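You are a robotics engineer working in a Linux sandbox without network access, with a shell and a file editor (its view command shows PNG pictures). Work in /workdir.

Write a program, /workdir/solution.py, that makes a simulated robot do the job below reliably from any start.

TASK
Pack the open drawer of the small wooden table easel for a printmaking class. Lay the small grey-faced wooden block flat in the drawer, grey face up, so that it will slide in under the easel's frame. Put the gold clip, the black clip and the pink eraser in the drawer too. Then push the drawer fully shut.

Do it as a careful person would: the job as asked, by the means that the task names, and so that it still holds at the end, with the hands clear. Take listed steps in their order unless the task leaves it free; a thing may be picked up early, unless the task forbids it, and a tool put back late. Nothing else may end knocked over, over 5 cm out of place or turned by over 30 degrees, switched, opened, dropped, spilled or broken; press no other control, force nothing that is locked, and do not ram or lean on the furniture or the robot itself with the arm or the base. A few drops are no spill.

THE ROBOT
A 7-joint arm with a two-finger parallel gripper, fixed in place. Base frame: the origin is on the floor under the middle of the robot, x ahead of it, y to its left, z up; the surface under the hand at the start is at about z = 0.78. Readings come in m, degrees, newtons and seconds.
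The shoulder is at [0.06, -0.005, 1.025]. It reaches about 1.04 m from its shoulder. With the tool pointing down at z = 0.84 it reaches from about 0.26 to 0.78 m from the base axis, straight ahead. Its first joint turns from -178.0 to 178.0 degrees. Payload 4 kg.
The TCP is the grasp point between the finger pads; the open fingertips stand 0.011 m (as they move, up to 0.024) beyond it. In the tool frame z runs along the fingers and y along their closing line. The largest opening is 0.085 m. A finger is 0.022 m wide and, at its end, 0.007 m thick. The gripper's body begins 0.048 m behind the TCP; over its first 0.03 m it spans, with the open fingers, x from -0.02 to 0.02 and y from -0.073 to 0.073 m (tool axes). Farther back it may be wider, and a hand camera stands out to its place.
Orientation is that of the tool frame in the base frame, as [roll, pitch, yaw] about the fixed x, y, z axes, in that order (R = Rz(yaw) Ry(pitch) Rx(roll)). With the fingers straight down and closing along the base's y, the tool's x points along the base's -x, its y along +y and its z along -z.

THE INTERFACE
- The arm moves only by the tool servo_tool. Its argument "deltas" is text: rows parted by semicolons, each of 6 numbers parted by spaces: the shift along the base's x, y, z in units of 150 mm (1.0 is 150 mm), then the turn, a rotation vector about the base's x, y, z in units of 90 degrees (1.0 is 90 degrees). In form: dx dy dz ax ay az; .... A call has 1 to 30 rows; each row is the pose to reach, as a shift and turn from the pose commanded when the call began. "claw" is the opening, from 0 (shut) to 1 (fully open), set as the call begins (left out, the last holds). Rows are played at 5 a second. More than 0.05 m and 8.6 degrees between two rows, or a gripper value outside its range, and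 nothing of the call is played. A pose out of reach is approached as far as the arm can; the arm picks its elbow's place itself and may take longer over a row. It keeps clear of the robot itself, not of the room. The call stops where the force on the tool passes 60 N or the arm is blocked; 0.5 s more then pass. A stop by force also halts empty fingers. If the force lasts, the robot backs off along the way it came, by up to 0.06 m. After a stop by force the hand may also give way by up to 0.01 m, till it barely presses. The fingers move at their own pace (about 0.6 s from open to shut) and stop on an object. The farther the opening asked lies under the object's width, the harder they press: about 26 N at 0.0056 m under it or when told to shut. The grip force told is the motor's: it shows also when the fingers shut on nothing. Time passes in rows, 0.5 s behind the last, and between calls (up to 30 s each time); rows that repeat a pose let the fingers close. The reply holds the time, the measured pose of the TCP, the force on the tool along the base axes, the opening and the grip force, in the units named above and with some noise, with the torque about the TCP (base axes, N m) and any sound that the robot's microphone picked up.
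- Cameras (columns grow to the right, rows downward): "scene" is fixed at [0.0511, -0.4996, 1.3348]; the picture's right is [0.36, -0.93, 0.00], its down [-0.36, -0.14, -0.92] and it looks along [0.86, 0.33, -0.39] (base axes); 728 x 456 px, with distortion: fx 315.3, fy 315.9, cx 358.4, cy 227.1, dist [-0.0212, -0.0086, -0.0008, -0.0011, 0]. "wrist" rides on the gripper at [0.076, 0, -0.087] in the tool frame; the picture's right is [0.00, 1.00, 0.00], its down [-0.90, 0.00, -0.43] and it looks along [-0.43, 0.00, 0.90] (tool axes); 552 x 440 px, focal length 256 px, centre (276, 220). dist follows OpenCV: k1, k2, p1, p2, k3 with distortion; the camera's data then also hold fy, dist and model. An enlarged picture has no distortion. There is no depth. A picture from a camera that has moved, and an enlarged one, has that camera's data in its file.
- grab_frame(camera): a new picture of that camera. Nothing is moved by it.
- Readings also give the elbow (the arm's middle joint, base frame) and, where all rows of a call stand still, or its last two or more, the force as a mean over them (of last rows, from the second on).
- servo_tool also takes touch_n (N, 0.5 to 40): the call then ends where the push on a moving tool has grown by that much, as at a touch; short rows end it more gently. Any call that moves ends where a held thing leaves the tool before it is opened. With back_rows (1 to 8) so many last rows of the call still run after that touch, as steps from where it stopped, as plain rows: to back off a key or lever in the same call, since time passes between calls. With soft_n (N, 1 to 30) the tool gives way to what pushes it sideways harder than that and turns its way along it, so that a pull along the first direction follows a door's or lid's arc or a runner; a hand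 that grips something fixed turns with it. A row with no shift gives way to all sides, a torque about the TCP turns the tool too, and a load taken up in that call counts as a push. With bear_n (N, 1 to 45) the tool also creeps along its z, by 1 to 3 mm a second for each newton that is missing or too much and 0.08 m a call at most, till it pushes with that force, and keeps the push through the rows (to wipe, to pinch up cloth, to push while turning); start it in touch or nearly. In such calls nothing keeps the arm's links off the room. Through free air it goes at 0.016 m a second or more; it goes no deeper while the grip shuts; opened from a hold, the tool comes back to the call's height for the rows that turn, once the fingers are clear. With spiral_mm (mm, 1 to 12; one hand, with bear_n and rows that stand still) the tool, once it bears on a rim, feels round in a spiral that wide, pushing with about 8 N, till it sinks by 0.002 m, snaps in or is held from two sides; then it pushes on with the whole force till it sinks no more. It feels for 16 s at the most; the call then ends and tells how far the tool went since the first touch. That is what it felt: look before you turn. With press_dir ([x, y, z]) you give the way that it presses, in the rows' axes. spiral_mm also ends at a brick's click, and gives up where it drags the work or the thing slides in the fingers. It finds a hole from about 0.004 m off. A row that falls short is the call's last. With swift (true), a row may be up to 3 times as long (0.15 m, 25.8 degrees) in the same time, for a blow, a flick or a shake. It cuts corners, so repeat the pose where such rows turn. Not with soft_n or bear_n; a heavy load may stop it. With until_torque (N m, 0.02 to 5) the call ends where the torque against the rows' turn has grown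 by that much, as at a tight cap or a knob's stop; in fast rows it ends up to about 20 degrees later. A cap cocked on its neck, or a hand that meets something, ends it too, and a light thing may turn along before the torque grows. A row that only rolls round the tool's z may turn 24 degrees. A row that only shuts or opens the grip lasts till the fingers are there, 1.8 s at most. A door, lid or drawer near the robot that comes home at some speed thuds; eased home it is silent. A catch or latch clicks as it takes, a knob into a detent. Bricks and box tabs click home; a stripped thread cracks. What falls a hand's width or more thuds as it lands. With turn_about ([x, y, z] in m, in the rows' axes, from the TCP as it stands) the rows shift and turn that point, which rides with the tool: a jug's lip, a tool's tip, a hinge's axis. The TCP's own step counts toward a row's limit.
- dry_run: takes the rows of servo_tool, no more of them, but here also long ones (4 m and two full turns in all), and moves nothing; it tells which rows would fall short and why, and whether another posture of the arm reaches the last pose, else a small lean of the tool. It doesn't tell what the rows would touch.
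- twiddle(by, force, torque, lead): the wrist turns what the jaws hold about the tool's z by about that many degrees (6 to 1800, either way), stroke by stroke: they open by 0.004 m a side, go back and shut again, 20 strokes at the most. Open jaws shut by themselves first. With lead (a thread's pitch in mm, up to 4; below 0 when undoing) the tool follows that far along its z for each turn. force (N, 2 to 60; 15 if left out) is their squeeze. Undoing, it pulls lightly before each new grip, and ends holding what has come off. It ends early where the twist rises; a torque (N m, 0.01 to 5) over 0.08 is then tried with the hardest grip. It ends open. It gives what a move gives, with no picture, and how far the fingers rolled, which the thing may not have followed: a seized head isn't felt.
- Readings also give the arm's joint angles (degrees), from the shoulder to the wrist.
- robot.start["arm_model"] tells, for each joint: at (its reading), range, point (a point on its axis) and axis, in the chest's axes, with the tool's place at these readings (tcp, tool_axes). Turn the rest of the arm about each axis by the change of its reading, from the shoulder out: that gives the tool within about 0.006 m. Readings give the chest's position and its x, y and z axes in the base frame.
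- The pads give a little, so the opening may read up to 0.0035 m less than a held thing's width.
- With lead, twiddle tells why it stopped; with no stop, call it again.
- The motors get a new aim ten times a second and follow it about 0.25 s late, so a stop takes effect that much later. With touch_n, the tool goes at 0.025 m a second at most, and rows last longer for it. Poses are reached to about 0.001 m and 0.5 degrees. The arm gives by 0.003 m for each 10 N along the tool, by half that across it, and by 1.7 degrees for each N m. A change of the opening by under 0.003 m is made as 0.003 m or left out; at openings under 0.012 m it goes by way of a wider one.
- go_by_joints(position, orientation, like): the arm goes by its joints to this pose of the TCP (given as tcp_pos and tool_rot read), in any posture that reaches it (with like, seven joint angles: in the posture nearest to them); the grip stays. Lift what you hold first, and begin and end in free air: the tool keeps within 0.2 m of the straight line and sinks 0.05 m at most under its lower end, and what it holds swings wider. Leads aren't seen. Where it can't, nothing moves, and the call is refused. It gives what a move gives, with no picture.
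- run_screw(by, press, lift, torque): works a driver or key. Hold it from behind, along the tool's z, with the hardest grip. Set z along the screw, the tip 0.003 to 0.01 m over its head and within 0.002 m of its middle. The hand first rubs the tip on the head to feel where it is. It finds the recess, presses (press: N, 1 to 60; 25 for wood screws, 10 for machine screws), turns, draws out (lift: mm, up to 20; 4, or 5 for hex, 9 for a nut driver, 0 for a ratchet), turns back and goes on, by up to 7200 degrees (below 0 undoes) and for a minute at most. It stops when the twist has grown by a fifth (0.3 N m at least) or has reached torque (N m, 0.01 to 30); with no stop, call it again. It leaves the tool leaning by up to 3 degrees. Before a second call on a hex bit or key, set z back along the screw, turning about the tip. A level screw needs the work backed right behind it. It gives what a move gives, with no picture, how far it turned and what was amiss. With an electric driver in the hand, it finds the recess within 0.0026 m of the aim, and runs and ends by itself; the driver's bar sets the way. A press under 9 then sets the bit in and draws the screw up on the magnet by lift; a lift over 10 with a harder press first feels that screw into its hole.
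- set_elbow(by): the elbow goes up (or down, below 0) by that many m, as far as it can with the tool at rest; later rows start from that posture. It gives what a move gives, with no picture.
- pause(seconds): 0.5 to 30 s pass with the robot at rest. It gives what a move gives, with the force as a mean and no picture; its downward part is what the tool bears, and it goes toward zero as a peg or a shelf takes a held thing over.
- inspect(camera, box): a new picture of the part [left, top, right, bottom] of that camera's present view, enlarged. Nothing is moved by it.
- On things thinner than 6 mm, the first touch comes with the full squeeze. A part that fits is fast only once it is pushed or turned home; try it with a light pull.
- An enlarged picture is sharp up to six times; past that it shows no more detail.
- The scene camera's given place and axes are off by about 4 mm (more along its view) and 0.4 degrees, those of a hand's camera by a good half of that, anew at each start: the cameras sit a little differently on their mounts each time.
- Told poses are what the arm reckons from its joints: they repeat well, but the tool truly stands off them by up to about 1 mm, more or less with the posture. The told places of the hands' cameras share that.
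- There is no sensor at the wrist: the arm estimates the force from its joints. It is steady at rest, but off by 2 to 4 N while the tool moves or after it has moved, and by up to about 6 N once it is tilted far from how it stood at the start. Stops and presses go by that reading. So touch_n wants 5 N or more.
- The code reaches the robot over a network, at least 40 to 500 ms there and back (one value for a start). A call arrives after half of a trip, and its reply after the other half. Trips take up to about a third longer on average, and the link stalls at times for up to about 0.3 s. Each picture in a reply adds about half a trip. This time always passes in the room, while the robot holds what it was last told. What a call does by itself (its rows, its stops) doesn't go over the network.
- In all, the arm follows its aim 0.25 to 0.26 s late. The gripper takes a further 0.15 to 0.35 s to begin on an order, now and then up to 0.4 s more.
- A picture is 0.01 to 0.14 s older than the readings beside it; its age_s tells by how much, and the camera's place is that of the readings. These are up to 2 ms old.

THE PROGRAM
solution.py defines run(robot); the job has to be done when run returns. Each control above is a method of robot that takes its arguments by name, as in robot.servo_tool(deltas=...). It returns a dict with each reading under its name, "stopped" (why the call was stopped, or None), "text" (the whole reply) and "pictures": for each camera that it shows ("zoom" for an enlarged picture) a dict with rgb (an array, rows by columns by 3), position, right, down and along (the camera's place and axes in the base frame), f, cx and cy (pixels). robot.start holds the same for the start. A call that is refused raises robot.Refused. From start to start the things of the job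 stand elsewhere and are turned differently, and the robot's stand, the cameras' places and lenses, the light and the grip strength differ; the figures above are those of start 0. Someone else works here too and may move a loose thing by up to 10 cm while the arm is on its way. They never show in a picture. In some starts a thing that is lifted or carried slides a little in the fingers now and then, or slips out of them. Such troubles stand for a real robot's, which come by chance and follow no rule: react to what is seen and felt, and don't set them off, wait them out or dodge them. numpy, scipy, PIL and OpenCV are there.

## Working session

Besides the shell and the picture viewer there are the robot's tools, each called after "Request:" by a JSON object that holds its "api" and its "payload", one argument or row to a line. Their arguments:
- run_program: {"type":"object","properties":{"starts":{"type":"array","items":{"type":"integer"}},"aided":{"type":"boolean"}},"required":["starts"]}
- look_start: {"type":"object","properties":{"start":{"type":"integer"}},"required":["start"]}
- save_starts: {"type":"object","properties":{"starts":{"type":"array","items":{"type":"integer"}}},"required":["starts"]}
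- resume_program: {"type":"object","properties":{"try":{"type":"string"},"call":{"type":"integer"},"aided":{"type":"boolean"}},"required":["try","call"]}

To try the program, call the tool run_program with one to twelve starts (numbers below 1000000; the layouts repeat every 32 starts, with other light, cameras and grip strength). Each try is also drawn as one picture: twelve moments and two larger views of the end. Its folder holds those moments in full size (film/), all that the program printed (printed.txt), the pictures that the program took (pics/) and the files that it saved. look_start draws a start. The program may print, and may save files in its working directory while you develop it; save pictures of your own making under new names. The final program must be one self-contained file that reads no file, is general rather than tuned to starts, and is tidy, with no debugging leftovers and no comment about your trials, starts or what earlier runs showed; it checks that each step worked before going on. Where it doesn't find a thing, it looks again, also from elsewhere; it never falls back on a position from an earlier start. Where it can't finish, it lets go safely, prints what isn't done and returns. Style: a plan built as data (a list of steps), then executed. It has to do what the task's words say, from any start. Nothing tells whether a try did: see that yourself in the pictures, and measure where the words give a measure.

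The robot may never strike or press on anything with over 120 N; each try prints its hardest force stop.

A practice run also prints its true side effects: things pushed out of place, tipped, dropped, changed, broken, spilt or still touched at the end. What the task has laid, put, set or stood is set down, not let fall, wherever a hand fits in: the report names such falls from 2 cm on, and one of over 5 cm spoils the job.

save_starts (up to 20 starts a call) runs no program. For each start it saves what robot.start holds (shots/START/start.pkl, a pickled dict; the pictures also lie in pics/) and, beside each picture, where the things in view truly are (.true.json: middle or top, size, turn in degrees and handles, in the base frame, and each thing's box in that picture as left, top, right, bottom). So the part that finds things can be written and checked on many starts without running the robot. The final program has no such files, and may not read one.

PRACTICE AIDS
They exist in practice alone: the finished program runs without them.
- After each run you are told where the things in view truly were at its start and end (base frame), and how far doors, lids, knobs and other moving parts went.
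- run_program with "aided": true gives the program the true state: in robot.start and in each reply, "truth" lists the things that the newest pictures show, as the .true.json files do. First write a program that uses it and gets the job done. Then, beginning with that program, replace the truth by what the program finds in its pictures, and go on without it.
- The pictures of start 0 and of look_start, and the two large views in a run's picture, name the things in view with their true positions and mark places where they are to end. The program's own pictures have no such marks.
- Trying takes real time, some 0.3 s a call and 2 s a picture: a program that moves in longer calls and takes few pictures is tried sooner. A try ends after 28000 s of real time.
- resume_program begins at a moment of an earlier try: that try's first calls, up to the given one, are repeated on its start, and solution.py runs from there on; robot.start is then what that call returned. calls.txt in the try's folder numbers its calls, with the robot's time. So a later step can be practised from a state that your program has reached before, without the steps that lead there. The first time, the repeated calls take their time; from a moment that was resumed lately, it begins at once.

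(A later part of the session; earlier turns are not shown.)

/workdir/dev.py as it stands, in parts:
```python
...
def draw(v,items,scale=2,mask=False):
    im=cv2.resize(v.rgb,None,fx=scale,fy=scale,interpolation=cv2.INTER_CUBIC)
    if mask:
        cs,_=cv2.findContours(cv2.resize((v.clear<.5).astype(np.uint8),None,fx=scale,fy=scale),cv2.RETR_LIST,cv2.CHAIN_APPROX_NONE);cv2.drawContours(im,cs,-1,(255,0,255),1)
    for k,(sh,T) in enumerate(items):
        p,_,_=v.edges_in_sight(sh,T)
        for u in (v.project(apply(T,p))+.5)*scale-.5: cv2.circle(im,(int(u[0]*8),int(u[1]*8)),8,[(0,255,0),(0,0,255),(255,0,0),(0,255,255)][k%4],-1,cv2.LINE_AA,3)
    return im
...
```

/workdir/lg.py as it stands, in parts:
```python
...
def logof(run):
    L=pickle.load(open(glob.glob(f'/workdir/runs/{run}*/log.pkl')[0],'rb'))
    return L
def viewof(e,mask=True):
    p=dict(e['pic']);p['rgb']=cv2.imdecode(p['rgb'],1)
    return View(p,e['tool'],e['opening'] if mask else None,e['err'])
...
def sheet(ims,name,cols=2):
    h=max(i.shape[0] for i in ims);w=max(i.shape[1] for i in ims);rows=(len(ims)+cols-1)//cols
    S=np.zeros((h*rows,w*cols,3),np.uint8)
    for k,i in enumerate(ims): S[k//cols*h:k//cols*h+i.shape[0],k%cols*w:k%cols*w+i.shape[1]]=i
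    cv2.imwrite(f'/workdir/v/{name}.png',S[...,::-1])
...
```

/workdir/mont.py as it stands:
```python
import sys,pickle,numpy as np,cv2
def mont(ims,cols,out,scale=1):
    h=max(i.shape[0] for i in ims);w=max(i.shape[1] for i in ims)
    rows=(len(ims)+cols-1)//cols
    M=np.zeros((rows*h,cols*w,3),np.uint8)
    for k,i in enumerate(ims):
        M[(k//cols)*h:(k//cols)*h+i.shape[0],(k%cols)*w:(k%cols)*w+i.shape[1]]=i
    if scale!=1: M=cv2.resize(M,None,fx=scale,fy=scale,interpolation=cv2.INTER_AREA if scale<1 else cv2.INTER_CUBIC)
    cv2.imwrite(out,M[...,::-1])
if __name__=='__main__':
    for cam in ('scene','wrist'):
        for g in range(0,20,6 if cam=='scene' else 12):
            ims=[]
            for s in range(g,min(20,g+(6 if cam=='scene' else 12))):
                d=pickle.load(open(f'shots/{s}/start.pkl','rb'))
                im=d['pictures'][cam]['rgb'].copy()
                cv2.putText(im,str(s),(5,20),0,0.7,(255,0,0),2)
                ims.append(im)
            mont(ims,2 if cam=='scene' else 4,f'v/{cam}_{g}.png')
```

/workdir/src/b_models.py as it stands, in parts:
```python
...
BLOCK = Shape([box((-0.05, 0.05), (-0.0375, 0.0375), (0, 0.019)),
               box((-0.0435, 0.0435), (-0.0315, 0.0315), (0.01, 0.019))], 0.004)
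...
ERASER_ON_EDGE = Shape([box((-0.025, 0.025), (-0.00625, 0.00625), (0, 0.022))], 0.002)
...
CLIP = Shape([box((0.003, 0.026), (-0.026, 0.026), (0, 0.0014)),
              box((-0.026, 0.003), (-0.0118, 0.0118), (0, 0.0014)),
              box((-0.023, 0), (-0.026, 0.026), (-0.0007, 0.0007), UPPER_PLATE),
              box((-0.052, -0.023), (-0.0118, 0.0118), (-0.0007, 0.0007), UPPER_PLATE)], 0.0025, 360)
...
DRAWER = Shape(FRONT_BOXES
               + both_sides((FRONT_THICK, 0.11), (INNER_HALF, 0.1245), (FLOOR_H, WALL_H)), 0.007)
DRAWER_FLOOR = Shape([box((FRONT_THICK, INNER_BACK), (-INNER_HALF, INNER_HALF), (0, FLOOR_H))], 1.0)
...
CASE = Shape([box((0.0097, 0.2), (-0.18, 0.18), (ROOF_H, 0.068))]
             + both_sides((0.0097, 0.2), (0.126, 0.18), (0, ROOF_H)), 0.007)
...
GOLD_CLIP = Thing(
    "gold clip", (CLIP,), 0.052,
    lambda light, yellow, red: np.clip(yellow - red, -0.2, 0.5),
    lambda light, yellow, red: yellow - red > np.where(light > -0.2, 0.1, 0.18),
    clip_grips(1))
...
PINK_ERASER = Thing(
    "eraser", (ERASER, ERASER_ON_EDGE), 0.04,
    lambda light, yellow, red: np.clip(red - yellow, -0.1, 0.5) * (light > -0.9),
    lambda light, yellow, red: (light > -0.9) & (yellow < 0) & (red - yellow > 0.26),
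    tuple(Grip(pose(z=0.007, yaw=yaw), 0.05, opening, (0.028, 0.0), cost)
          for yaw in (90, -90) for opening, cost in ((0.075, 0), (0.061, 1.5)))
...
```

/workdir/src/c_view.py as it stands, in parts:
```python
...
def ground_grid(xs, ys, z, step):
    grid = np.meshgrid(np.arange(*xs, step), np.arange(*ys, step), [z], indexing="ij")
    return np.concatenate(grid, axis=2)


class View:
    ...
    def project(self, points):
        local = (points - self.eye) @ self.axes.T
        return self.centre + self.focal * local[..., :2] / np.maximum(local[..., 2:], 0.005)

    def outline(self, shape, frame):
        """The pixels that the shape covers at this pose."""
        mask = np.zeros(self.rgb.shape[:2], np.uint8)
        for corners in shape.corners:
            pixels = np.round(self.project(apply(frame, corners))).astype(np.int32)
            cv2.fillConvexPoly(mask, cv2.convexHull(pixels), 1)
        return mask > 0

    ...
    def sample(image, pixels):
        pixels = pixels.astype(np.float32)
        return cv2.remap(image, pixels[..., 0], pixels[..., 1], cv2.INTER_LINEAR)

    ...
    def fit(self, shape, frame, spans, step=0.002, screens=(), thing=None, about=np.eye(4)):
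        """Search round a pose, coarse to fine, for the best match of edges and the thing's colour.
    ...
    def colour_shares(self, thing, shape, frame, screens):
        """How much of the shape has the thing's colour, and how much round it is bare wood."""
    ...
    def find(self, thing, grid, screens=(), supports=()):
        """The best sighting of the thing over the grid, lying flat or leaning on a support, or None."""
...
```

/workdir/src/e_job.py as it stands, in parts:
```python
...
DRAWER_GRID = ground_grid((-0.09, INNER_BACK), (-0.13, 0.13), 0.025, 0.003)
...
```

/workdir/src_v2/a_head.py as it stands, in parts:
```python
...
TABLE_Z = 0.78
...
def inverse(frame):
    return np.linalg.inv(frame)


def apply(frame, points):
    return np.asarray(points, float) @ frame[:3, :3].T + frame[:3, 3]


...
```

```bash
cd /workdir && cat build.sh devhook.py x_a.py x_b.py ed.py lg.py vs.py; ls; ls runs | tail -30
```

```text
#!/bin/bash
cd /workdir; cat src/*.py > solution.py
if [ "$1" != final ]; then cat devhook.py $2 >> solution.py; fi
python3 -c "import ast;ast.parse(open('solution.py').read())"


# ==== DEV HOOKS ====
import pickle as _pk, time as _tm
np.set_printoptions(precision=4, suppress=True, linewidth=200)
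_LOG=[]; _T={}
def _truth(r):
    for o in r.get('truth',[]) or []:
        _T.setdefault('last',{})
    if r.get('truth'): _T['now']=r['truth']; _track(r['truth'])
def _p(F): return '(%.4f %.4f %.4f y%.1f s%.1f)'%(*F[:3,3],heading(F),slope(F))
def _tr(th):
    o=_T.get('fresh',{}).get(th.name)
    return o and (o['centre'],o['yaw'],o['tilt'])
_FALLBACK=False
def _track(truth):
    P=_T.setdefault('pos',{})
    clips=[o for o in truth if o['name']=='drawing board clip']
    for o in truth:
        if o['name']=='lino block': P['block']=o
        if o['name']=='eraser': P['eraser']=o
    if len(clips)==2: P['gold clip'],P['black clip']=clips
    elif len(clips)==1:
        j=_T.get('job'); o=clips[0]
        d={k:np.linalg.norm(np.subtract(P[k]['centre'],o['centre'])) if k in P else 0.12 for k in ('gold clip','black clip')}
        k=min(d,key=d.get)
        if d[k]>0.003 and j is not None and _T.get('cur') in d: k=_T['cur']
        P[k]=o
    _T['fresh']={k:o for k,o in P.items() if any(o is t for t in truth)}
def _true_frame(thing):
    o=_T.get('fresh',{}).get(thing.name)
    if o is None or o['tilt']>3: return None
    h={'block':.0092,'eraser':.006}.get(thing.name,.005)
    z=o['centre'][2]-h
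    for lv in (.78,.791,.81):
        if abs(z-lv)<.002: z=lv
    return pose(*o['centre'][:2],z,yaw=o['yaw']-(90 if 'clip' in thing.name else 0))
_pack=Job.pack
def pack(self,thing):
    _T['cur']=thing.name; _pack(self,thing)
Job.pack=pack
PLAN=[(a,pack if b is _pack else b,c) for a,b,c in PLAN]
_note=Arm.note
def by_joints(self, goal, joints):
    angles = Rotation.from_matrix(goal[:3, :3]).as_euler("xyz", degrees=True)
    try:
        reply = self.robot.go_by_joints(position=goal[:3, 3].tolist(), orientation=angles.tolist(), like=joints.tolist())
    except self.robot.Refused as e:
        print('   REFUSED',_p(goal),np.round(joints),e)
        return False
    return self.note(reply, goal)
Arm.by_joints=by_joints
def note(self,reply,goal):
    ok=_note(self,reply,goal); sh,tu=difference(goal,self.tool)
    print('   mv t=%.0f %s err %.1fmm %.1fd w=%.4f F=%s q=%s %s'%(reply['clock'],_p(goal)[:22]+')',1000*np.linalg.norm(sh),np.linalg.norm(tu),reply['gripper_width'],reply['ft_force'],np.round(reply['joint angles']).astype(int).tolist(),
        '' if ok else 'NOT'), *[l for l in reply['text'].split('\n') if not l.startswith(('mean force','clock','tcp_pos','tool_rot','ft_','gripper_w','finger_f','joint','elbow','chest'))])
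    return ok
Arm.note=note
def look(self, mask_hand=True):
    r=self.arm.robot.grab_frame(camera="wrist"); _truth(r); picture=r["pictures"]["wrist"]
    tool = self.frame_of(picture) @ self.to_tool
    import sys
    who=sys._getframe(1).f_code.co_name
    j=_T['job']
    _LOG.append(dict(pic={k:(cv2.imencode('.png',v)[1] if k=='rgb' else v) for k,v in picture.items()},tool=tool,opening=self.arm.opening,err=self.mount_error,who=who,truth=r.get('truth'),fresh=dict(_T.get('fresh',{})),cur=_T.get('cur'),drawer=j.drawer,case=j.case,
        hold=(j.hold.thing.name,j.hold.frame.copy(),j.hold.grip.width) if j.hold else None, inside={},table={t.name:s.frame for t,s in j.known.items()},up=sys._getframe(2).f_code.co_name))
    print('  look',len(_LOG)-1,who)
    return View(picture, tool, self.arm.opening if mask_hand else None, self.mount_error)
Camera.look=look
_find=View.find
def find(self,thing,grid,*a):
    t0=_tm.process_time();r=_find(self,thing,grid,*a)
    print('  find',thing.name,(_p(r.frame),float(round(r.score,2))) if r else None,_tr(thing),'%.1fs'%(_tm.process_time()-t0))
    return r
View.find=find
_spot=Job.spot
def spot(self,view,thing,grid):
    r=_spot(self,view,thing,grid);t=_true_frame(thing)
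    print('  spot',thing.name,(_p(r.frame),float(round(r.score,2))) if r else None,_tr(thing))
    if t is not None and np.linalg.norm(grid.reshape(-1,3)[:,:2]-t[:2,3],axis=1).min()<0.006:
        sc=self.screens(thing);f,e,sh=view.fit(thing.shapes[0],t,(.004,.004,0,0,0,3),screens=sc)
        if sh>0.9 and np.linalg.norm(view.eye-t[:3,3])<0.3 and (r is None or np.linalg.norm(r.frame[:3,3]-f[:3,3])>0.006):
            print('  FALLBACK',len(_LOG)-1,thing.name,round(e,2),np.round(view.colour_shares(thing,thing.shapes[0],f,sc),2),'instead of',r and _p(r.frame))
            if _FALLBACK: r=self.known[thing]=Sighting(thing.shapes[0],f,e)
    return r
Job.spot=spot
def _holderr(s):
    o=_T['fresh'].get(s.hold.thing.name)
    if not o: return None
    h={'block':.0092,'eraser':.006}.get(s.hold.thing.name,.005);F=s.arm.tool@s.hold.frame
    d=pose(yaw=180-heading(s.arm.tool))[:3,:3]@(np.array(o['centre'])-apply(F,[0,0,h]))
    return 'd=%s tilt %d (%.0f)'%(np.round(d*1000).astype(int),o['tilt'],slope(F))
def _wrapm(name,after):
    f=getattr(Job,name)
    def g(self,*a,**k):
        r=None
        try:
            r=f(self,*a,**k); return r
        finally:
            try: print('  '+name,after(self,r,*a))
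            except Exception as e: print('  '+name,'-')
    setattr(Job,name,g)
_wrapm('see_hold',lambda s,r,*a:(s.hold.thing.name,round(r.score,2),_holderr(s)))
_wrapm('view_drawer',lambda s,r,*a:(_p(s.drawer),round(s.gap(),4),s.drawer_in_doubt,[(o['handles'],o['now']) for o in _T.get('now',[]) if o['name']=='table easel drawer']))
_wrapm('choose_spot',lambda s,r:((r@s.hold.tips)[:3,3],'gap',float(round(s.gap(),4))))
_wrapm('choose_grasp',lambda s,r,*a:r and (r[0].width,r[0].opening,np.round(Rotation.from_matrix(r[1][:3,:3]).as_euler('xyz',degrees=True))))
_wrapm('push',lambda s,r,*a:s.gap())
_wrapm('shut',lambda s,r,*a:s.gap())
PLAN=[(a,getattr(Job,'shut') if b.__name__=='shut' else b,c) for a,b,c in PLAN]
_init=Job.__init__
def init(self,robot):
    _truth(robot.start); _init(self,robot); _T['job']=self
Job.__init__=init
_run=run
def run(robot):
    import io,contextlib,traceback
    buf=io.StringIO()
    try:
        with contextlib.redirect_stdout(buf): _run(robot)
    finally:
        _pk.dump(_LOG,open('log.pkl','wb')); open('log.txt','w').write(buf.getvalue())
        for l in buf.getvalue().split('\n'):
            if l and (not l.startswith((' ','Done')) or 'FALLBACK' in l or l.startswith('Done: push')): print(l[:110])
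# provoke: drawer pushed in (first fully, later half), and one forced drag per thing
def shove(self,amount):
    self.arm.swing(self.staging(0.12));d=self.drawer;c=self.case
    self.case=d@pose(x=amount);self.push(14.0);self.drawer,self.case=d,c;self.drawer_in_doubt=True
    self.arm.set_jaws(0.085);self.withdraw()
PLAN.insert(3,('shove',shove,(0.11,)));PLAN.insert(6,('shove',shove,(0.04,)))
_cg=Job.choose_grasp;_done=set()
def cg(self,thing):
    if thing not in _done: _done.add(thing); print('forced drag'); return None
    return _cg(self,thing)
Job.choose_grasp=cg
# provoke: each thing is dropped once while it crosses the lip
_dropped=set();_ml=Job.move_load;_wi=Job.way_in
def ml(self,*goals,**o):
    import sys
    th=self.hold.thing
    if sys._getframe(1).f_code.co_name=='lay' and len(goals)==3 and th not in _dropped:
        _dropped.add(th);k=_VAR[tuple(np.round(_T['b0'],2))] if False else _T['var']
        u={'block':(-.02,.02,.0),'gold clip':(.0,.012,-.006),'black clip':(.008,-.01,.02),'eraser':(.004,.0,-.012)}[th.name][k]
        c=self.local(self.arm.aim@self.hold.frame)[0,3]
        self.arm.glide(shifted(self.arm.aim,x=u-c),step=.005)
        self.arm.set_jaws(min(.085,self.hold.grip.width+.012));self.arm.glide(shifted(self.arm.aim,z=.03));self.arm.set_jaws(0)
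        print('provoked drop',th.name,u)
        self.check_hold()
    return _ml(self,*goals,**o)
Job.move_load=ml
def setvar(self):
    x=self.known[WOOD_BLOCK].frame[0,3];_T['var']=0 if x<.36 else 1 if x<.5 else 2
PLAN.insert(3,('var',setvar,()))
import re
class Src:
    def __init__(s,p): s.p='/workdir/src/'+p; s.s=open(s.p).read()
    def rep(s,a,b):
        assert s.s.count(a)==1,(s.s.count(a),a)
        s.s=s.s.replace(a,b)
    def repf(s,name,new):
        m=re.search(r'    def %s\(self.*?(?=\n    def |\n    # -----|\n\n\n|\n    @|\Z)'%name,s.s,re.S);assert m,name
        s.s=s.s[:m.start()]+new.strip('\n')+('\n' if m.group().endswith('\n') else '')+s.s[m.end():]
    def save(s): open(s.p,'w').write(s.s)
from dev import *
def logof(run):
    L=pickle.load(open(glob.glob(f'/workdir/runs/{run}*/log.pkl')[0],'rb'))
    return L
def viewof(e,mask=True):
    p=dict(e['pic']);p['rgb']=cv2.imdecode(p['rgb'],1)
    return View(p,e['tool'],e['opening'] if mask else None,e['err'])
NM={'block':'lino block','eraser':'eraser','gold clip':'drawing board clip','black clip':'drawing board clip'}
SH={'block':BLOCK,'eraser':ERASER,'gold clip':CLIP,'black clip':CLIP}
def items(e):
    it=[]
    if e['hold']: it.append((SH[e['hold'][0]],e['tool']@e['hold'][1]))
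    for k,f in {**e['table'],**e['inside']}.items(): it.append((SH[k],f))
    if e['drawer'] is not None: it.append((DRAWER,e['drawer']))
    if e['case'] is not None: it.append((CASE,e['case']))
    return it
def sheet(ims,name,cols=2):
    h=max(i.shape[0] for i in ims);w=max(i.shape[1] for i in ims);rows=(len(ims)+cols-1)//cols
    S=np.zeros((h*rows,w*cols,3),np.uint8)
    for k,i in enumerate(ims): S[k//cols*h:k//cols*h+i.shape[0],k%cols*w:k%cols*w+i.shape[1]]=i
    cv2.imwrite(f'/workdir/v/{name}.png',S[...,::-1])
def true_frame(name,o):
    if o is None or o['tilt']>1: return None
    h={'block':.0092,'eraser':.006}.get(name,.005);z=o['centre'][2]-h
    for lv in (.78,.791):
        if abs(z-lv)<.002: return pose(*o['centre'][:2],lv,yaw=o['yaw']-(90 if 'clip' in name else 0))
if __name__=='__main__':
    L=logof(sys.argv[1]);ks=[int(a) for a in sys.argv[2].split(',')];sc=float(sys.argv[3]) if len(sys.argv)>3 else 1.3
    ims=[]
    for k in ks:
        e=L[k];n=dict(L[min(k+1,len(L)-1)]);n['tool']=e['tool']
        im=draw(viewof(e),items(n) if len(sys.argv)<5 else [],sc);cv2.putText(im,f"{k} {e['who']}",(5,20),0,.6,(255,255,255),2);ims.append(im)
    sheet(ims,'s',2 if len(ims)<=4 else 3)
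from lg import *
ims=[]
for a in sys.argv[2:]:
    run,k=a.split(':');k=int(k);L=logof(run);e=L[k];n=dict(L[min(k+1,len(L)-1)]);n['tool']=e['tool']
    im=draw(viewof(e),[],float(sys.argv[1]));cv2.putText(im,f"{run} {k} {e['who']}",(5,20),0,.6,(255,255,255),2);ims.append(im)
sheet(ims,'s',2 if len(ims)<=4 else 3)
ba.py
build.sh
col.py
dev.py
devhook.py
ed.py
geo.py
kin.py
lg.py
lib0.py
mont.py
o0.txt
o1.txt
patch1.py
pics
runs
shots
solution.py
src
src_v1
src_v2
start0
t1.py
t10.py
t11.py
t12.pkl
t12.py
t13.py
t2.py
t3.py
t4.py
t5.py
t6.py
t7.py
t8.py
t9.py
tab.py
tf.py
th.py
v
vs.py
x_a.py
x_b.py
x_survey.py
003_start0
004_start0
007_start0
008_start0
009_start0
009_start1
010_start0
010_start1
010_start2
011_start14
011_start6
011_start7
011_start8
012_start35
012_start36
012_start37
012_start38
012_start41
012_start42
012_start43
012_start44
012_start45
012_start47
013_start38
013_start44
014_start36
014_start38
015_start35
015_start37
015_start41
```

```bash
cd /workdir && cat dev.py; for r in 35 37 41; do echo == $r; grep -v '   mv' runs/015_start$r/log.txt | cut -c1-200 | awk '/provoked/{p=1} p' | head -60; done
```

```text
import pickle,json,glob,os,sys
for f in sorted(glob.glob('/workdir/src/*.py')): exec(compile(open(f).read(),f,'exec'))
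from mont import mont
CAM_IN_TOOL=np.array([[0,1,0],[-0.9027,0,-0.4304],[-0.4304,0,0.9027]])
def tool_of(c):
    ax=np.array([c['right'],c['down'],c['along']]);R=Rotation.from_matrix(ax.T@CAM_IN_TOOL).as_matrix()
    T=np.eye(4);T[:3,:3]=R;T[:3,3]=np.array(c['position'])-R@[0.0765,0,-0.0866];return T
def load(path):
    c=json.load(open(path.replace('.png','.json')));c['rgb']=cv2.imread(path)[...,::-1].copy();return c
def draw(v,items,scale=2,mask=False):
    im=cv2.resize(v.rgb,None,fx=scale,fy=scale,interpolation=cv2.INTER_CUBIC)
    if mask:
        cs,_=cv2.findContours(cv2.resize((v.clear<.5).astype(np.uint8),None,fx=scale,fy=scale),cv2.RETR_LIST,cv2.CHAIN_APPROX_NONE);cv2.drawContours(im,cs,-1,(255,0,255),1)
    for k,(sh,T) in enumerate(items):
        p,_,_=v.edges_in_sight(sh,T)
        for u in (v.project(apply(T,p))+.5)*scale-.5: cv2.circle(im,(int(u[0]*8),int(u[1]*8)),8,[(0,255,0),(0,0,255),(255,0,0),(0,255,255)][k%4],-1,cv2.LINE_AA,3)
    return im
def starts(): return sorted(int(os.path.basename(p)) for p in glob.glob('/workdir/shots/*'))
np.set_printoptions(precision=4,suppress=True,linewidth=160)
== 35
provoked drop block -0.02
The block slipped out of the fingers; trying again
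  look 9 view_drawer
  view_drawer ('(0.7165 -0.0143 0.7800 y-0.3 s0.0)', np.float64(0.1105), False, [([[0.715, -0.015, 0.798]], 0.1099)])
  find block ('(0.6905 -0.0123 0.7926 y-0.6 s19.2)', 0.32) ([0.686, -0.013, 0.805], 180.0, 18) 1.3s
  spot block ('(0.6905 -0.0123 0.7926 y-0.6 s19.2)', 0.32) ([0.686, -0.013, 0.805], 180.0, 18)
  choose_grasp (0.075, 0.085, array([180.,   6., 180.]))
  look 10 spot_near
  spot block ('(0.6914 -0.0128 0.7929 y-0.6 s19.2)', 0.4) ([0.686, -0.013, 0.805], 180.0, 18)
  look 11 spot_near
  spot block ('(0.6921 -0.0130 0.7932 y-0.6 s19.2)', 0.36) ([0.686, -0.013, 0.805], 180.0, 18)
  look 12 see_hold
  see_hold ('block', 0.44, 'd=[-3  0  3] tilt 18 (19)')
The block hangs askew in the fingers; trying again
  look 13 spot_near
  find block ('(0.5628 -0.0125 0.7800 y-1.2 s0.0)', 0.42) ([0.563, -0.013, 0.789], 179.0, 0) 0.5s
  spot block ('(0.5628 -0.0125 0.7800 y-1.2 s0.0)', 0.42) ([0.563, -0.013, 0.789], 179.0, 0)
  look 14 view_drawer
  view_drawer ('(0.7165 -0.0146 0.7800 y-0.4 s0.0)', np.float64(0.1105), False, [([[0.715, -0.015, 0.798]], 0.1099)])
  choose_grasp (0.075, 0.085, array([180.,  25., 180.]))
  look 15 spot_near
  spot block ('(0.5638 -0.0126 0.7800 y-0.9 s0.0)', 0.37) ([0.563, -0.013, 0.789], 179.0, 0)
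  look 16 spot_near
  spot block ('(0.5643 -0.0123 0.7800 y-0.9 s0.0)', 0.31) ([0.563, -0.013, 0.789], 179.0, 0)
  look 17 see_hold
  see_hold ('block', 0.5, 'd=[-1  0  1] tilt 0 (0)')
  choose_spot (array([0.078 , 0.    , 0.0183]), 'gap', 0.1105)
  look 18 see_hold
  see_hold ('block', 0.49, 'd=[-1  0  1] tilt 0 (0)')
  look 19 view_drawer
  view_drawer ('(0.7163 -0.0143 0.7800 y-0.3 s0.0)', np.float64(0.1108), False, [([[0.715, -0.015, 0.798]], 0.1099)])
  spot block ('(0.8116 -0.0148 0.7910 y-0.6 s0.0)', 0.37) ([0.812, -0.015, 0.8], 180.0, 0)
Done: lay the block flat in the drawer
  choose_grasp (0.0236, 0.055, array([180.,  25.,   0.]))
  look 20 spot_near
  spot gold clip ('(0.3847 0.6178 0.7800 y-41.0 s0.0)', 0.53) ([0.385, 0.621, 0.785], 50.0, 0)
  look 21 spot_near
  spot gold clip ('(0.3843 0.6175 0.7800 y-41.0 s0.0)', 0.52) ([0.385, 0.621, 0.785], 50.0, 0)
  look 22 see_hold
  see_hold ('gold clip', 0.54, 'd=[2 0 0] tilt 0 (0)')
  choose_spot (array([0.066 , 0.072 , 0.0197]), 'gap', 0.1108)
  look 23 see_hold
  see_hold ('gold clip', 0.61, 'd=[ 2  0 -1] tilt 0 (0)')
provoked drop gold clip 0.0
The gold clip slipped out of the fingers; trying again
  look 24 view_drawer
  view_drawer ('(0.7163 -0.0143 0.7800 y-0.4 s0.0)', np.float64(0.1108), False, [([[0.715, -0.015, 0.798]], 0.1099)])
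  find gold clip ('(0.7015 -0.0108 0.7933 y-179.5 s34.5)', 0.42) ([0.7, -0.011, 0.799], -90.0, 35) 2.9s
  spot gold clip ('(0.7015 -0.0108 0.7933 y-179.5 s34.5)', 0.42) ([0.7, -0.011, 0.799], -90.0, 35)
  choose_grasp (0.0236, 0.055, array([180., -10.,  -0.]))
  look 25 spot_near
  find gold clip None ([0.7, -0.011, 0.799], -90.0, 35) 1.2s
  spot gold clip None ([0.7, -0.011, 0.799], -90.0, 35)
The gold clip is not where it was; trying again
  look 26 view_drawer
  view_drawer ('(0.7163 -0.0143 0.7800 y-0.4 s0.0)', np.float64(0.1107), False, [([[0.715, -0.015, 0.798]], 0.1099)])
  find gold clip ('(0.7025 -0.0106 0.7936 y-179.6 s35.4)', 0.42) ([0.7, -0.011, 0.799], -90.0, 35) 2.3s
  spot gold clip ('(0.7025 -0.0106 0.7936 y-179.6 s35.4)', 0.42) ([0.7, -0.011, 0.799], -90.0, 35)
  choose_grasp (0.0236, 0.055, array([180., -10.,  -0.]))
  look 27 spot_near
== 37
provoked drop block 0.02
The block slipped out of the fingers; trying again
  look 18 view_drawer
  view_drawer ('(0.7173 0.0348 0.7800 y-0.2 s0.0)', np.float64(0.1108), False, [([[0.715, 0.035, 0.798]], 0.11)])
  find block ('(0.7392 0.0337 0.8013 y-2.5 s12.3)', 0.34) ([0.739, 0.034, 0.811], 178.0, 12) 1.6s
  spot block ('(0.7392 0.0337 0.8013 y-2.5 s12.3)', 0.34) ([0.739, 0.034, 0.811], 178.0, 12)
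  choose_grasp (0.075, 0.085, array([180.,  37., 180.]))
  look 19 spot_near
  spot block ('(0.7389 0.0337 0.8013 y-2.5 s12.3)', 0.37) ([0.739, 0.034, 0.811], 178.0, 12)
  look 20 spot_near
  spot block ('(0.7389 0.0337 0.8013 y-2.5 s12.3)', 0.32) ([0.739, 0.034, 0.811], 178.0, 12)
  look 21 see_hold
  see_hold ('block', 0.53, 'd=[-1  0  1] tilt 12 (12)')
The block slipped out of the fingers; trying again
  look 22 view_drawer
  view_drawer ('(0.7171 0.0353 0.7800 y-0.2 s0.0)', np.float64(0.111), False, [([[0.715, 0.035, 0.798]], 0.11)])
  find block ('(0.7391 0.0322 0.8005 y-4.2 s11.4)', 0.34) ([0.739, 0.032, 0.811], 176.0, 12) 1.7s
  spot block ('(0.7391 0.0322 0.8005 y-4.2 s11.4)', 0.34) ([0.739, 0.032, 0.811], 176.0, 12)
  choose_grasp (0.075, 0.085, array([180.,  36., 180.]))
  look 23 spot_near
  spot block ('(0.7398 0.0319 0.8003 y-4.2 s11.4)', 0.37) ([0.739, 0.032, 0.811], 176.0, 12)
  look 24 spot_near
  spot block ('(0.7400 0.0316 0.8003 y-4.2 s11.4)', 0.31) ([0.739, 0.032, 0.811], 176.0, 12)
  look 25 see_hold
  see_hold ('block', 0.53, 'd=[-2  0  2] tilt 11 (11)')
  choose_spot (array([0.078 , 0.    , 0.0205]), 'gap', 0.111)
  look 26 see_hold
  see_hold ('block', 0.46, 'd=[-2  0  1] tilt 2 (2)')
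  look 27 view_drawer
  view_drawer ('(0.7173 0.0348 0.7800 y-0.2 s0.0)', np.float64(0.1108), False, [([[0.715, 0.035, 0.798]], 0.11)])
  spot block ('(0.8118 0.0346 0.7910 y-0.2 s0.0)', 0.33) ([0.81, 0.034, 0.8], 180.0, 0)
Done: lay the block flat in the drawer
  choose_grasp (0.0236, 0.055, array([180.,  25.,   0.]))
  look 28 spot_near
  spot gold clip ('(0.2933 0.4599 0.7800 y6.6 s0.0)', 0.37) ([0.296, 0.458, 0.785], 95.0, 0)
  look 29 spot_near
  spot gold clip ('(0.2930 0.4601 0.7800 y6.0 s0.0)', 0.36) ([0.296, 0.458, 0.785], 95.0, 0)
  look 30 see_hold
  see_hold ('gold clip', 0.4, 'd=[-3  0  0] tilt 0 (0)')
  choose_spot (array([0.066 , 0.072 , 0.0202]), 'gap', 0.1108)
  look 31 see_hold
  see_hold ('gold clip', 0.51, 'd=[-5  0 -2] tilt 0 (0)')
provoked drop gold clip 0.012
The gold clip slipped out of the fingers; trying again
  look 32 view_drawer
  view_drawer ('(0.7173 0.0348 0.7800 y-0.2 s0.0)', np.float64(0.1108), False, [([[0.715, 0.035, 0.798]], 0.11)])
  find gold clip ('(0.6427 0.0317 0.7800 y10.3 s0.0)', 0.39) ([0.642, 0.032, 0.789], -80.0, 160) 1.1s
  spot gold clip ('(0.6427 0.0317 0.7800 y10.3 s0.0)', 0.39) ([0.642, 0.032, 0.789], -80.0, 160)
  choose_grasp (0.0236, 0.055, array([180.,  25., 180.]))
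  look 33 spot_near
  spot gold clip ('(0.6456 0.0325 0.7800 y9.0 s0.0)', 0.31) ([0.642, 0.032, 0.789], -80.0, 160)
  look 34 spot_near
  spot gold clip ('(0.6447 0.0334 0.7800 y10.3 s0.0)', 0.29) ([0.642, 0.032, 0.789], -80.0, 160)
  look 35 see_hold
  see_hold ('gold clip', 0.58, 'd=[-3  0  4] tilt 160 (0)')
  choose_spot (array([0.066 , 0.072 , 0.0202]), 'gap', 0.1108)
  look 36 see_hold
  see_hold ('gold clip', 0.49, 'd=[-2  0  3] tilt 158 (0)')
  look 37 view_drawer
  view_drawer ('(0.7176 0.0348 0.7800 y-0.2 s0.0)', np.float64(0.1105), False, [([[0.715, 0.035, 0.798]], 0.11)])
== 41
provoked drop block 0.0
The block slipped out of the fingers; trying again
  look 10 view_drawer
  view_drawer ('(0.7668 -0.0662 0.7800 y-0.0 s0.0)', np.float64(0.1105), False, [([[0.765, -0.065, 0.798]], 0.1099)])
  find block ('(0.7512 -0.0677 0.7964 y0.0 s23.4)', 0.34) ([0.747, -0.067, 0.807], 0.0, 21) 1.4s
  spot block ('(0.7512 -0.0677 0.7964 y0.0 s23.4)', 0.34) ([0.747, -0.067, 0.807], 0.0, 21)
  choose_grasp (0.075, 0.085, array([180.,   2., 180.]))
  look 11 spot_near
  spot block ('(0.7519 -0.0672 0.7967 y0.0 s23.4)', 0.4) ([0.747, -0.067, 0.807], 0.0, 21)
  look 12 spot_near
  spot block ('(0.7519 -0.0670 0.7967 y0.0 s23.4)', 0.38) ([0.747, -0.067, 0.807], 0.0, 21)
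  look 13 see_hold
  see_hold ('block', 0.47, 'd=[-1  0  2] tilt 21 (23)')
The block hangs askew in the fingers; trying again
  look 14 spot_near
  find block ('(0.6159 -0.0691 0.7800 y-0.3 s0.0)', 0.41) ([0.615, -0.067, 0.789], -1.0, 0) 0.5s
  spot block ('(0.6159 -0.0691 0.7800 y-0.3 s0.0)', 0.41) ([0.615, -0.067, 0.789], -1.0, 0)
  look 15 view_drawer
  view_drawer ('(0.7668 -0.0672 0.7800 y0.1 s0.0)', np.float64(0.1105), False, [([[0.765, -0.065, 0.798]], 0.1098)])
  choose_grasp (0.075, 0.085, array([180.,  25., 180.]))
  look 16 spot_near
  spot block ('(0.6149 -0.0681 0.7800 y-0.9 s0.0)', 0.38) ([0.615, -0.067, 0.789], -1.0, 0)
  look 17 spot_near
  spot block ('(0.6149 -0.0678 0.7800 y-0.9 s0.0)', 0.32) ([0.615, -0.067, 0.789], -1.0, 0)
  look 18 see_hold
  see_hold ('block', 0.52, 'd=[ 0 -1  1] tilt 0 (0)')
  choose_spot (array([0.078 , 0.    , 0.0182]), 'gap', 0.1105)
  look 19 see_hold
  see_hold ('block', 0.51, 'd=[ 0 -1  0] tilt 0 (0)')
  look 20 view_drawer
  view_drawer ('(0.7668 -0.0667 0.7800 y-0.0 s0.0)', np.float64(0.1105), False, [([[0.765, -0.065, 0.798]], 0.1098)])
  spot block ('(0.8643 -0.0692 0.7910 y-0.3 s0.0)', 0.42) ([0.863, -0.068, 0.8], 0.0, 0)
Done: lay the block flat in the drawer
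  choose_grasp (0.0236, 0.055, array([180.,  25., 180.]))
  look 21 spot_near
  spot gold clip ('(0.4806 0.3753 0.7800 y100.3 s0.0)', 0.33) ([0.478, 0.376, 0.785], -171.0, 0)
  look 22 spot_near
  spot gold clip ('(0.4804 0.3750 0.7800 y99.7 s0.0)', 0.32) ([0.478, 0.376, 0.785], -171.0, 0)
  look 23 see_hold
  see_hold ('gold clip', 0.55, 'd=[2 0 0] tilt 0 (0)')
  choose_spot (array([0.066 , 0.07  , 0.0198]), 'gap', 0.1105)
  look 24 see_hold
  see_hold ('gold clip', 0.61, 'd=[ 1  0 -1] tilt 0 (0)')
provoked drop gold clip -0.006
The gold clip slipped out of the fingers; trying again
  look 25 view_drawer
  view_drawer ('(0.7666 -0.0667 0.7800 y-0.0 s0.0)', np.float64(0.1108), False, [([[0.765, -0.065, 0.798]], 0.1098)])
  find gold clip None ([0.75, -0.052, 0.805], 57.0, 99) 1.7s
  spot gold clip None ([0.75, -0.052, 0.805], 57.0, 99)
  look 26 view_drawer
  view_drawer ('(0.7661 -0.0662 0.7800 y0.3 s0.0)', np.float64(0.1112), False, [([[0.765, -0.065, 0.798]], 0.1098)])
  find gold clip None ([0.75, -0.052, 0.805], 57.0, 99) 1.9s
  spot gold clip None ([0.75, -0.052, 0.805], 57.0, 99)
  look 27 view_drawer
  view_drawer ('(0.7668 -0.0670 0.7800 y-0.0 s0.0)', np.float64(0.1105), False, [([[0.765, -0.065, 0.798]], 0.1098)])
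  find gold clip None ([0.75, -0.052, 0.805], 57.0, 99) 1.2s
  spot gold clip None ([0.75, -0.052, 0.805], 57.0, 99)
  look 28 look_on_table
  find gold clip None ([0.75, -0.052, 0.805], 57.0, 99) 1.6s
  look 29 survey
```

```bash
cd /workdir && grep -n -A22 'def drag' src_v2/e_job.py src_v1/e_job.py | head -60; grep -n -A14 'forced drag' runs/014_start36/log.txt | cut -c1-220 | head -70
```

```text
53:forced drag
54-   mv t=114 (0.4479 0.0398 0.9256 ) err 0.1mm 0.3d w=0.0851 F=[1.2, -0.8, -0.1] q=[-37, 13, -53, 130, -135, -22, -52] 
55-  look 6 spot_near
56-  spot block ('(0.4496 0.0408 0.7800 y132.3 s0.0)', 0.3) ([0.449, 0.041, 0.789], 133.0, 0)
57-   mv t=117 (0.4479 0.0398 0.9256 ) err 0.4mm 0.2d w=0.0000 F=[1.0, 0.1, 0.0] q=[-37, 13, -53, 130, -135, -23, -52] 
58-   mv t=121 (0.4479 0.0398 0.8406 ) err 0.3mm 0.2d w=0.0000 F=[-0.3, -0.6, 0.8] q=[-14, 24, -29, 138, -72, -17, -115] 
59-   mv t=126 (0.4479 0.0398 0.8176 ) err 7.6mm 0.2d w=0.0000 F=[0.6, -0.1, 1.0] q=[-16, 29, -32, 139, -65, -21, -122] NOT stopped in row 20: the force on the tool changed by as much as was asked; the commanded pose now
60-   mv t=129 (0.4931 0.0182 0.8242 ) err 1.7mm 0.1d w=0.0000 F=[0.0, 0.2, 2.8] q=[-15, 30, -24, 132, -70, -14, -111] 
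61-   mv t=131 (0.4931 0.0182 0.8800 ) err 0.4mm 0.1d w=0.0000 F=[0.5, 1.0, -0.4] q=[-23, 22, -34, 128, -118, -16, -64] 
62-   mv t=134 (0.4931 0.0182 0.8800 ) err 0.2mm 0.0d w=0.0851 F=[0.4, 1.0, -0.4] q=[-23, 22, -34, 128, -118, -16, -64] 
63-   mv t=138 (0.4283 0.0378 1.0000 ) err 0.2mm 0.3d w=0.0851 F=[0.1, -1.1, 0.0] q=[-44, 25, -69, 101, -156, -71, -26] 
64-  look 7 spot_near
65-  find block ('(0.4755 0.0264 0.7800 y-47.9 s0.0)', 0.4) ([0.476, 0.026, 0.789], 133.0, 0) 0.4s
66-  spot block ('(0.4755 0.0264 0.7800 y-47.9 s0.0)', 0.4) ([0.476, 0.026, 0.789], 133.0, 0)
67-  choose_grasp (0.075, 0.085, array([180.,  25.,  -0.]))
--
99:forced drag
100-   mv t=195 (0.5519 0.5035 0.9229 ) err 0.6mm 0.2d w=0.0812 F=[0.6, 0.7, -0.7] q=[35, 60, -54, 56, -110, -78, -82] 
101-  look 13 spot_near
102-  spot gold clip ('(0.5669 0.5152 0.7800 y-118.3 s0.0)', 0.4) ([0.567, 0.515, 0.785], -28.0, 0)
103-   mv t=198 (0.5519 0.5035 0.9229 ) err 0.4mm 0.2d w=0.0000 F=[0.7, 0.7, -0.6] q=[35, 60, -55, 56, -110, -78, -82] 
104-   mv t=202 (0.5694 0.5214 0.8379 ) err 0.4mm 0.2d w=0.0000 F=[0.5, 0.0, -0.3] q=[36, 68, -52, 54, -105, -72, -85] 
105-   mv t=207 (0.5694 0.5214 0.8149 ) err 8.6mm 0.2d w=0.0000 F=[1.3, -0.7, 1.8] q=[36, 69, -52, 55, -105, -71, -86] NOT stopped in row 21: the force on the tool changed by as much as was asked; the commanded pose now 
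106-   mv t=210 (0.5680 0.4718 0.8225 ) err 0.9mm 0.0d w=0.0000 F=[0.6, 0.8, -0.5] q=[30, 65, -52, 67, -104, -67, -90] 
107-   mv t=212 (0.5578 0.4624 0.8800 ) err 0.8mm 0.0d w=0.0000 F=[-0.2, 0.8, -0.4] q=[28, 59, -54, 68, -108, -71, -88] 
108-   mv t=214 (0.5578 0.4624 0.8800 ) err 1.0mm 0.0d w=0.0851 F=[-0.3, 0.8, -0.4] q=[28, 59, -54, 68, -108, -71, -88] 
109-   mv t=219 (0.4809 0.4277 1.0000 ) err 0.8mm 0.3d w=0.0851 F=[-0.5, 0.7, -1.2] q=[26, 52, -56, 50, -139, -93, -20] 
110-  look 14 spot_near
111-  find gold clip ('(0.5669 0.5135 0.7800 y-117.9 s0.0)', 0.38) ([0.567, 0.515, 0.785], -28.0, 0) 0.5s
112-  spot gold clip ('(0.5669 0.5135 0.7800 y-117.9 s0.0)', 0.38) ([0.567, 0.515, 0.785], -28.0, 0)
113-  choose_grasp (0.0236, 0.055, array([180.,  25.,   0.]))
--
174:forced drag
175-   mv t=334 (0.5441 0.3171 0.9229 ) err 0.3mm 0.2d w=0.0851 F=[-0.4, -1.0, 0.0] q=[9, 44, -57, 93, -112, -62, -89] 
176-  look 22 spot_near
177-  spot black clip ('(0.5469 0.3277 0.7800 y158.9 s0.0)', 0.46) ([0.547, 0.328, 0.785], -111.0, 0)
178-   mv t=337 (0.5441 0.3171 0.9229 ) err 0.4mm 0.2d w=0.0000 F=[-0.3, -1.1, 0.0] q=[9, 44, -57, 93, -112, -62, -88] 
179-   mv t=341 (0.5535 0.3233 0.8379 ) err 0.4mm 0.2d w=0.0000 F=[-0.5, 0.0, 0.2] q=[13, 51, -49, 96, -103, -55, -98] 
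180-   mv t=346 (0.5535 0.3233 0.8149 ) err 8.4mm 0.2d w=0.0000 F=[0.1, -0.1, 1.2] q=[13, 53, -49, 96, -101, -54, -99] NOT stopped in row 20: the force on the tool changed by as much as was asked; the commanded pose now 
181-   mv t=349 (0.5548 0.2733 0.8223 ) err 0.9mm 0.1d w=0.0000 F=[-1.0, 0.8, 3.2] q=[7, 50, -48, 103, -99, -50, -100] 
182-   mv t=350 (0.5507 0.2710 0.8800 ) err 0.5mm 0.1d w=0.0000 F=[0.0, -0.2, -0.6] q=[4, 45, -54, 101, -107, -54, -92] 
183-   mv t=353 (0.5507 0.2710 0.8800 ) err 0.9mm 0.2d w=0.0851 F=[0.0, -0.1, -0.5] q=[4, 45, -54, 101, -107, -54, -92] 
184-   mv t=357 (0.5291 0.3155 1.0000 ) err 0.5mm 0.1d w=0.0851 F=[-0.4, 0.8, 0.3] q=[11, 47, -56, 61, -143, -88, -23] 
185-  look 23 spot_near
186-  find black clip ('(0.5508 0.2796 0.7800 y152.9 s0.0)', 0.43) ([0.551, 0.281, 0.785], -117.0, 0) 0.7s
187-  spot black clip ('(0.5508 0.2796 0.7800 y152.9 s0.0)', 0.43) ([0.551, 0.281, 0.785], -117.0, 0)
188-  choose_grasp (0.0236, 0.055, array([180.,  25., 180.]))
--
220:forced drag
221-   mv t=416 (0.4853 -0.2927 0.9191) err 0.6mm 0.3d w=0.0299 F=[0.1, 0.4, 0.4] q=[-82, 38, -56, 104, -151, -34, 16] 
222-  look 29 spot_near
223-  spot eraser ('(0.4910 -0.2933 0.7800 y93.8 s0.0)', 0.43) ([0.49, -0.293, 0.786], 94.0, 0)
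224-   mv t=419 (0.4853 -0.2927 0.9191) err 0.5mm 0.3d w=0.0000 F=[-0.1, 0.4, 0.3] q=[-82, 38, -56, 104, -151, -34, 16] 
225-   mv t=423 (0.4872 -0.2940 0.8341) err 0.6mm 0.3d w=0.0000 F=[-0.5, -1.2, 0.7] q=[-74, 44, -45, 109, -143, -21, 10] 
226-   mv t=428 (0.4872 -0.2940 0.8111) err 8.1mm 0.3d w=0.0000 F=[-0.4, 0.1, 0.8] q=[-73, 45, -43, 110, -142, -19, 10] NOT stopped in row 20: the force on the tool changed by as much as was asked; the commanded pose now
227-   mv t=431 (0.4999 -0.2459 0.8182) err 4.9mm 0.1d w=0.0000 F=[0.3, 0.5, 0.5] q=[-66, 42, -38, 114, -141, -14, 3] NOT stops so far: 1, the hardest at 75 N stopped in row 14: the force on the tool passed its limit at 
228-   mv t=433 (0.4979 -0.2501 0.8800) err 0.3mm 0.2d w=0.0000 F=[-0.9, -0.8, -1.1] q=[-73, 37, -50, 111, -146, -25, 6]  stops so far: 1, the hardest at 75 N
229-   mv t=436 (0.4979 -0.2501 0.8800) err 0.4mm 0.2d w=0.0851 F=[-1.0, -0.8, -1.2] q=[-73, 37, -50, 111, -146, -25, 6]  stops so far: 1, the hardest at 75 N
230-   mv t=439 (0.4710 -0.2827 1.0000) err 0.2mm 0.2d w=0.0851 F=[-0.2, 0.0, -0.2] q=[-64, 38, -54, 77, -150, -80, -24]  stops so far: 1, the hardest at 75 N
231-  look 30 spot_near
232-  find eraser ('(0.4999 -0.2691 0.7800 y99.5 s0.0)', 0.45) ([0.501, -0.269, 0.786], 99.0, 0) 0.6s
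233-  spot eraser ('(0.4999 -0.2691 0.7800 y99.5 s0.0)', 0.45) ([0.501, -0.269, 0.786], 99.0, 0)
234-  choose_grasp (0.05, 0.075, array([180.,  25.,  90.]))
```

```bash
cd /workdir && grep -v '   mv' runs/015_start37/log.txt | cut -c1-200 | tail -22; grep -v '   mv' runs/015_start41/log.txt | cut -c1-200 | tail -32
```

```text
The eraser slipped out of the fingers; trying again
  look 61 spot_near
  find eraser ('(0.5323 -0.0251 0.7800 y82.4 s0.0)', 0.41) ([0.532, -0.025, 0.786], -97.0, 0) 0.6s
  spot eraser ('(0.5323 -0.0251 0.7800 y82.4 s0.0)', 0.41) ([0.532, -0.025, 0.786], -97.0, 0)
  choose_grasp (0.05, 0.075, array([180.,  25.,  90.]))
  look 62 spot_near
  spot eraser ('(0.5351 -0.0254 0.7800 y82.4 s0.0)', 0.41) ([0.532, -0.025, 0.786], -97.0, 0)
  look 63 spot_near
  spot eraser ('(0.5330 -0.0256 0.7800 y81.1 s0.0)', 0.36) ([0.532, -0.025, 0.786], -97.0, 0)
  look 64 see_hold
  see_hold ('eraser', 0.63, 'd=[0 0 1] tilt 0 (0)')
  choose_spot (array([0.028 , 0.    , 0.0188]), 'gap', 0.111)
  look 65 see_hold
  see_hold ('eraser', 0.64, 'd=[-1  0  0] tilt 0 (0)')
provoked drop eraser 0.0
The eraser slipped out of the fingers; trying again
  look 66 view_drawer
  view_drawer ('(0.7176 0.0348 0.7800 y-0.3 s0.0)', np.float64(0.1105), False, [([[0.715, 0.035, 0.798]], 0.11)])
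  find eraser ('(0.7091 0.0361 0.7800 y85.6 s0.0)', 0.34) ([0.706, 0.036, 0.791], -95.0, 90) 0.6s
  spot eraser ('(0.7091 0.0361 0.7800 y85.6 s0.0)', 0.34) ([0.706, 0.036, 0.791], -95.0, 90)
  choose_grasp None
Stopped: the eraser cannot be reached. Not done: put the eraser in the drawer; check that everything is in the drawer; push the drawer shut
  find gold clip None ([0.75, -0.052, 0.805], 57.0, 99) 1.7s
  spot gold clip None ([0.75, -0.052, 0.805], 57.0, 99)
  look 26 view_drawer
  view_drawer ('(0.7661 -0.0662 0.7800 y0.3 s0.0)', np.float64(0.1112), False, [([[0.765, -0.065, 0.798]], 0.1098)])
  find gold clip None ([0.75, -0.052, 0.805], 57.0, 99) 1.9s
  spot gold clip None ([0.75, -0.052, 0.805], 57.0, 99)
  look 27 view_drawer
  view_drawer ('(0.7668 -0.0670 0.7800 y-0.0 s0.0)', np.float64(0.1105), False, [([[0.765, -0.065, 0.798]], 0.1098)])
  find gold clip None ([0.75, -0.052, 0.805], 57.0, 99) 1.2s
  spot gold clip None ([0.75, -0.052, 0.805], 57.0, 99)
  look 28 look_on_table
  find gold clip None ([0.75, -0.052, 0.805], 57.0, 99) 1.6s
  look 29 survey
  find gold clip ('(0.7701 -0.0480 0.7800 y145.5 s0.0)', 0.1) ([0.75, -0.052, 0.805], 57.0, 99) 0.8s
  look 30 survey
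  find gold clip ('(0.7661 -0.0751 0.7800 y-51.4 s0.0)', 0.16) ([0.75, -0.052, 0.805], 57.0, 99) 0.5s
  look 31 survey
  find gold clip None ([0.75, -0.052, 0.805], 57.0, 99) 0.8s
  look 32 survey
  find gold clip None ([0.75, -0.052, 0.805], 57.0, 99) 0.7s
  look 33 survey
  find gold clip None ([0.75, -0.052, 0.805], 57.0, 99) 0.4s
  look 34 survey
  find gold clip None ([0.75, -0.052, 0.805], 57.0, 99) 0.4s
  look 35 survey
  find gold clip None ([0.75, -0.052, 0.805], 57.0, 99) 0.7s
  look 36 survey
  find gold clip None ([0.75, -0.052, 0.805], 57.0, 99) 0.7s
  look 37 survey
  find gold clip None ([0.75, -0.052, 0.805], 57.0, 99) 0.2s
  choose_grasp None
Stopped: the gold clip cannot be reached. Not done: put the gold clip in the drawer; put the black clip in the drawer; put the eraser in the drawer; check that everything is in the drawer; push the dr
```

```bash
cd /workdir && cat > t14.py <<'E'
from lg import *
L=logof('015_start35');e=L[25];v=viewof(e)
F=e['table']['gold clip'];sc=[(DRAWER,e['drawer']),(CASE,e['case']),(BLOCK,e['table']['block'])]
f,ed,sh=v.fit(CLIP,F,(.004,.004,0,0,0,4),0.004,sc,GOLD_CLIP);print(ed,sh,v.colour_shares(GOLD_CLIP,CLIP,f,sc))
m=v.outline(CLIP,f)&(v.clear>0)
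print(np.percentile(v.colours[m],[10,30,50,70,90],axis=0));print(np.percentile(v.rgb[m],[10,30,50,70,90],axis=0))
t=v.project(ground_grid((0.3,0.75),(-0.6,0.8),TABLE_Z,0.01));ok=v.sample(v.clear,t)>.99;print(np.median(v.sample(v.rgb,t)[ok],axis=0))
L=logof('015_start37');e=L[66];v2=viewof(e)
D=e['drawer'];sc=[(DRAWER,D),(CASE,e['case'])];sup=[(DRAWER,D),(DRAWER_FLOOR,D)]
r=v2.find(PINK_ERASER,apply(D,DRAWER_GRID),sc,sup);print(r.shape is ERASER_ON_EDGE,r.score,(inverse(D)@r.frame)[:3,3])
L=logof('015_start41')
sheet([draw(v,[(CLIP,f)],1.3),draw(v2,[(r.shape,r.frame)],1.3),draw(viewof(L[28]),[],1.3),draw(viewof(L[26]),[],1.3)],'s')
E
python3 t14.py
```

```text
0.5916179480176322 1.0 [np.float64(0.31429383347541917), np.float64(0.9895652173913043)]
[[-0.1103 -0.2997 -0.1376]
 [ 0.4105 -0.236  -0.1374]
 [ 0.4699 -0.1198 -0.1334]
 [ 0.5099 -0.0026 -0.1141]
 [ 0.5331  0.2193 -0.0534]]
[[154.  142.   93.8]
 [239.  246.  168. ]
 [240.  249.  199. ]
 [241.  250.  225. ]
 [243.  251.  241. ]]
[174.5 152.  106. ]
True 0.34593000256319495 [-0.0079  0.0007  0.    ]
```

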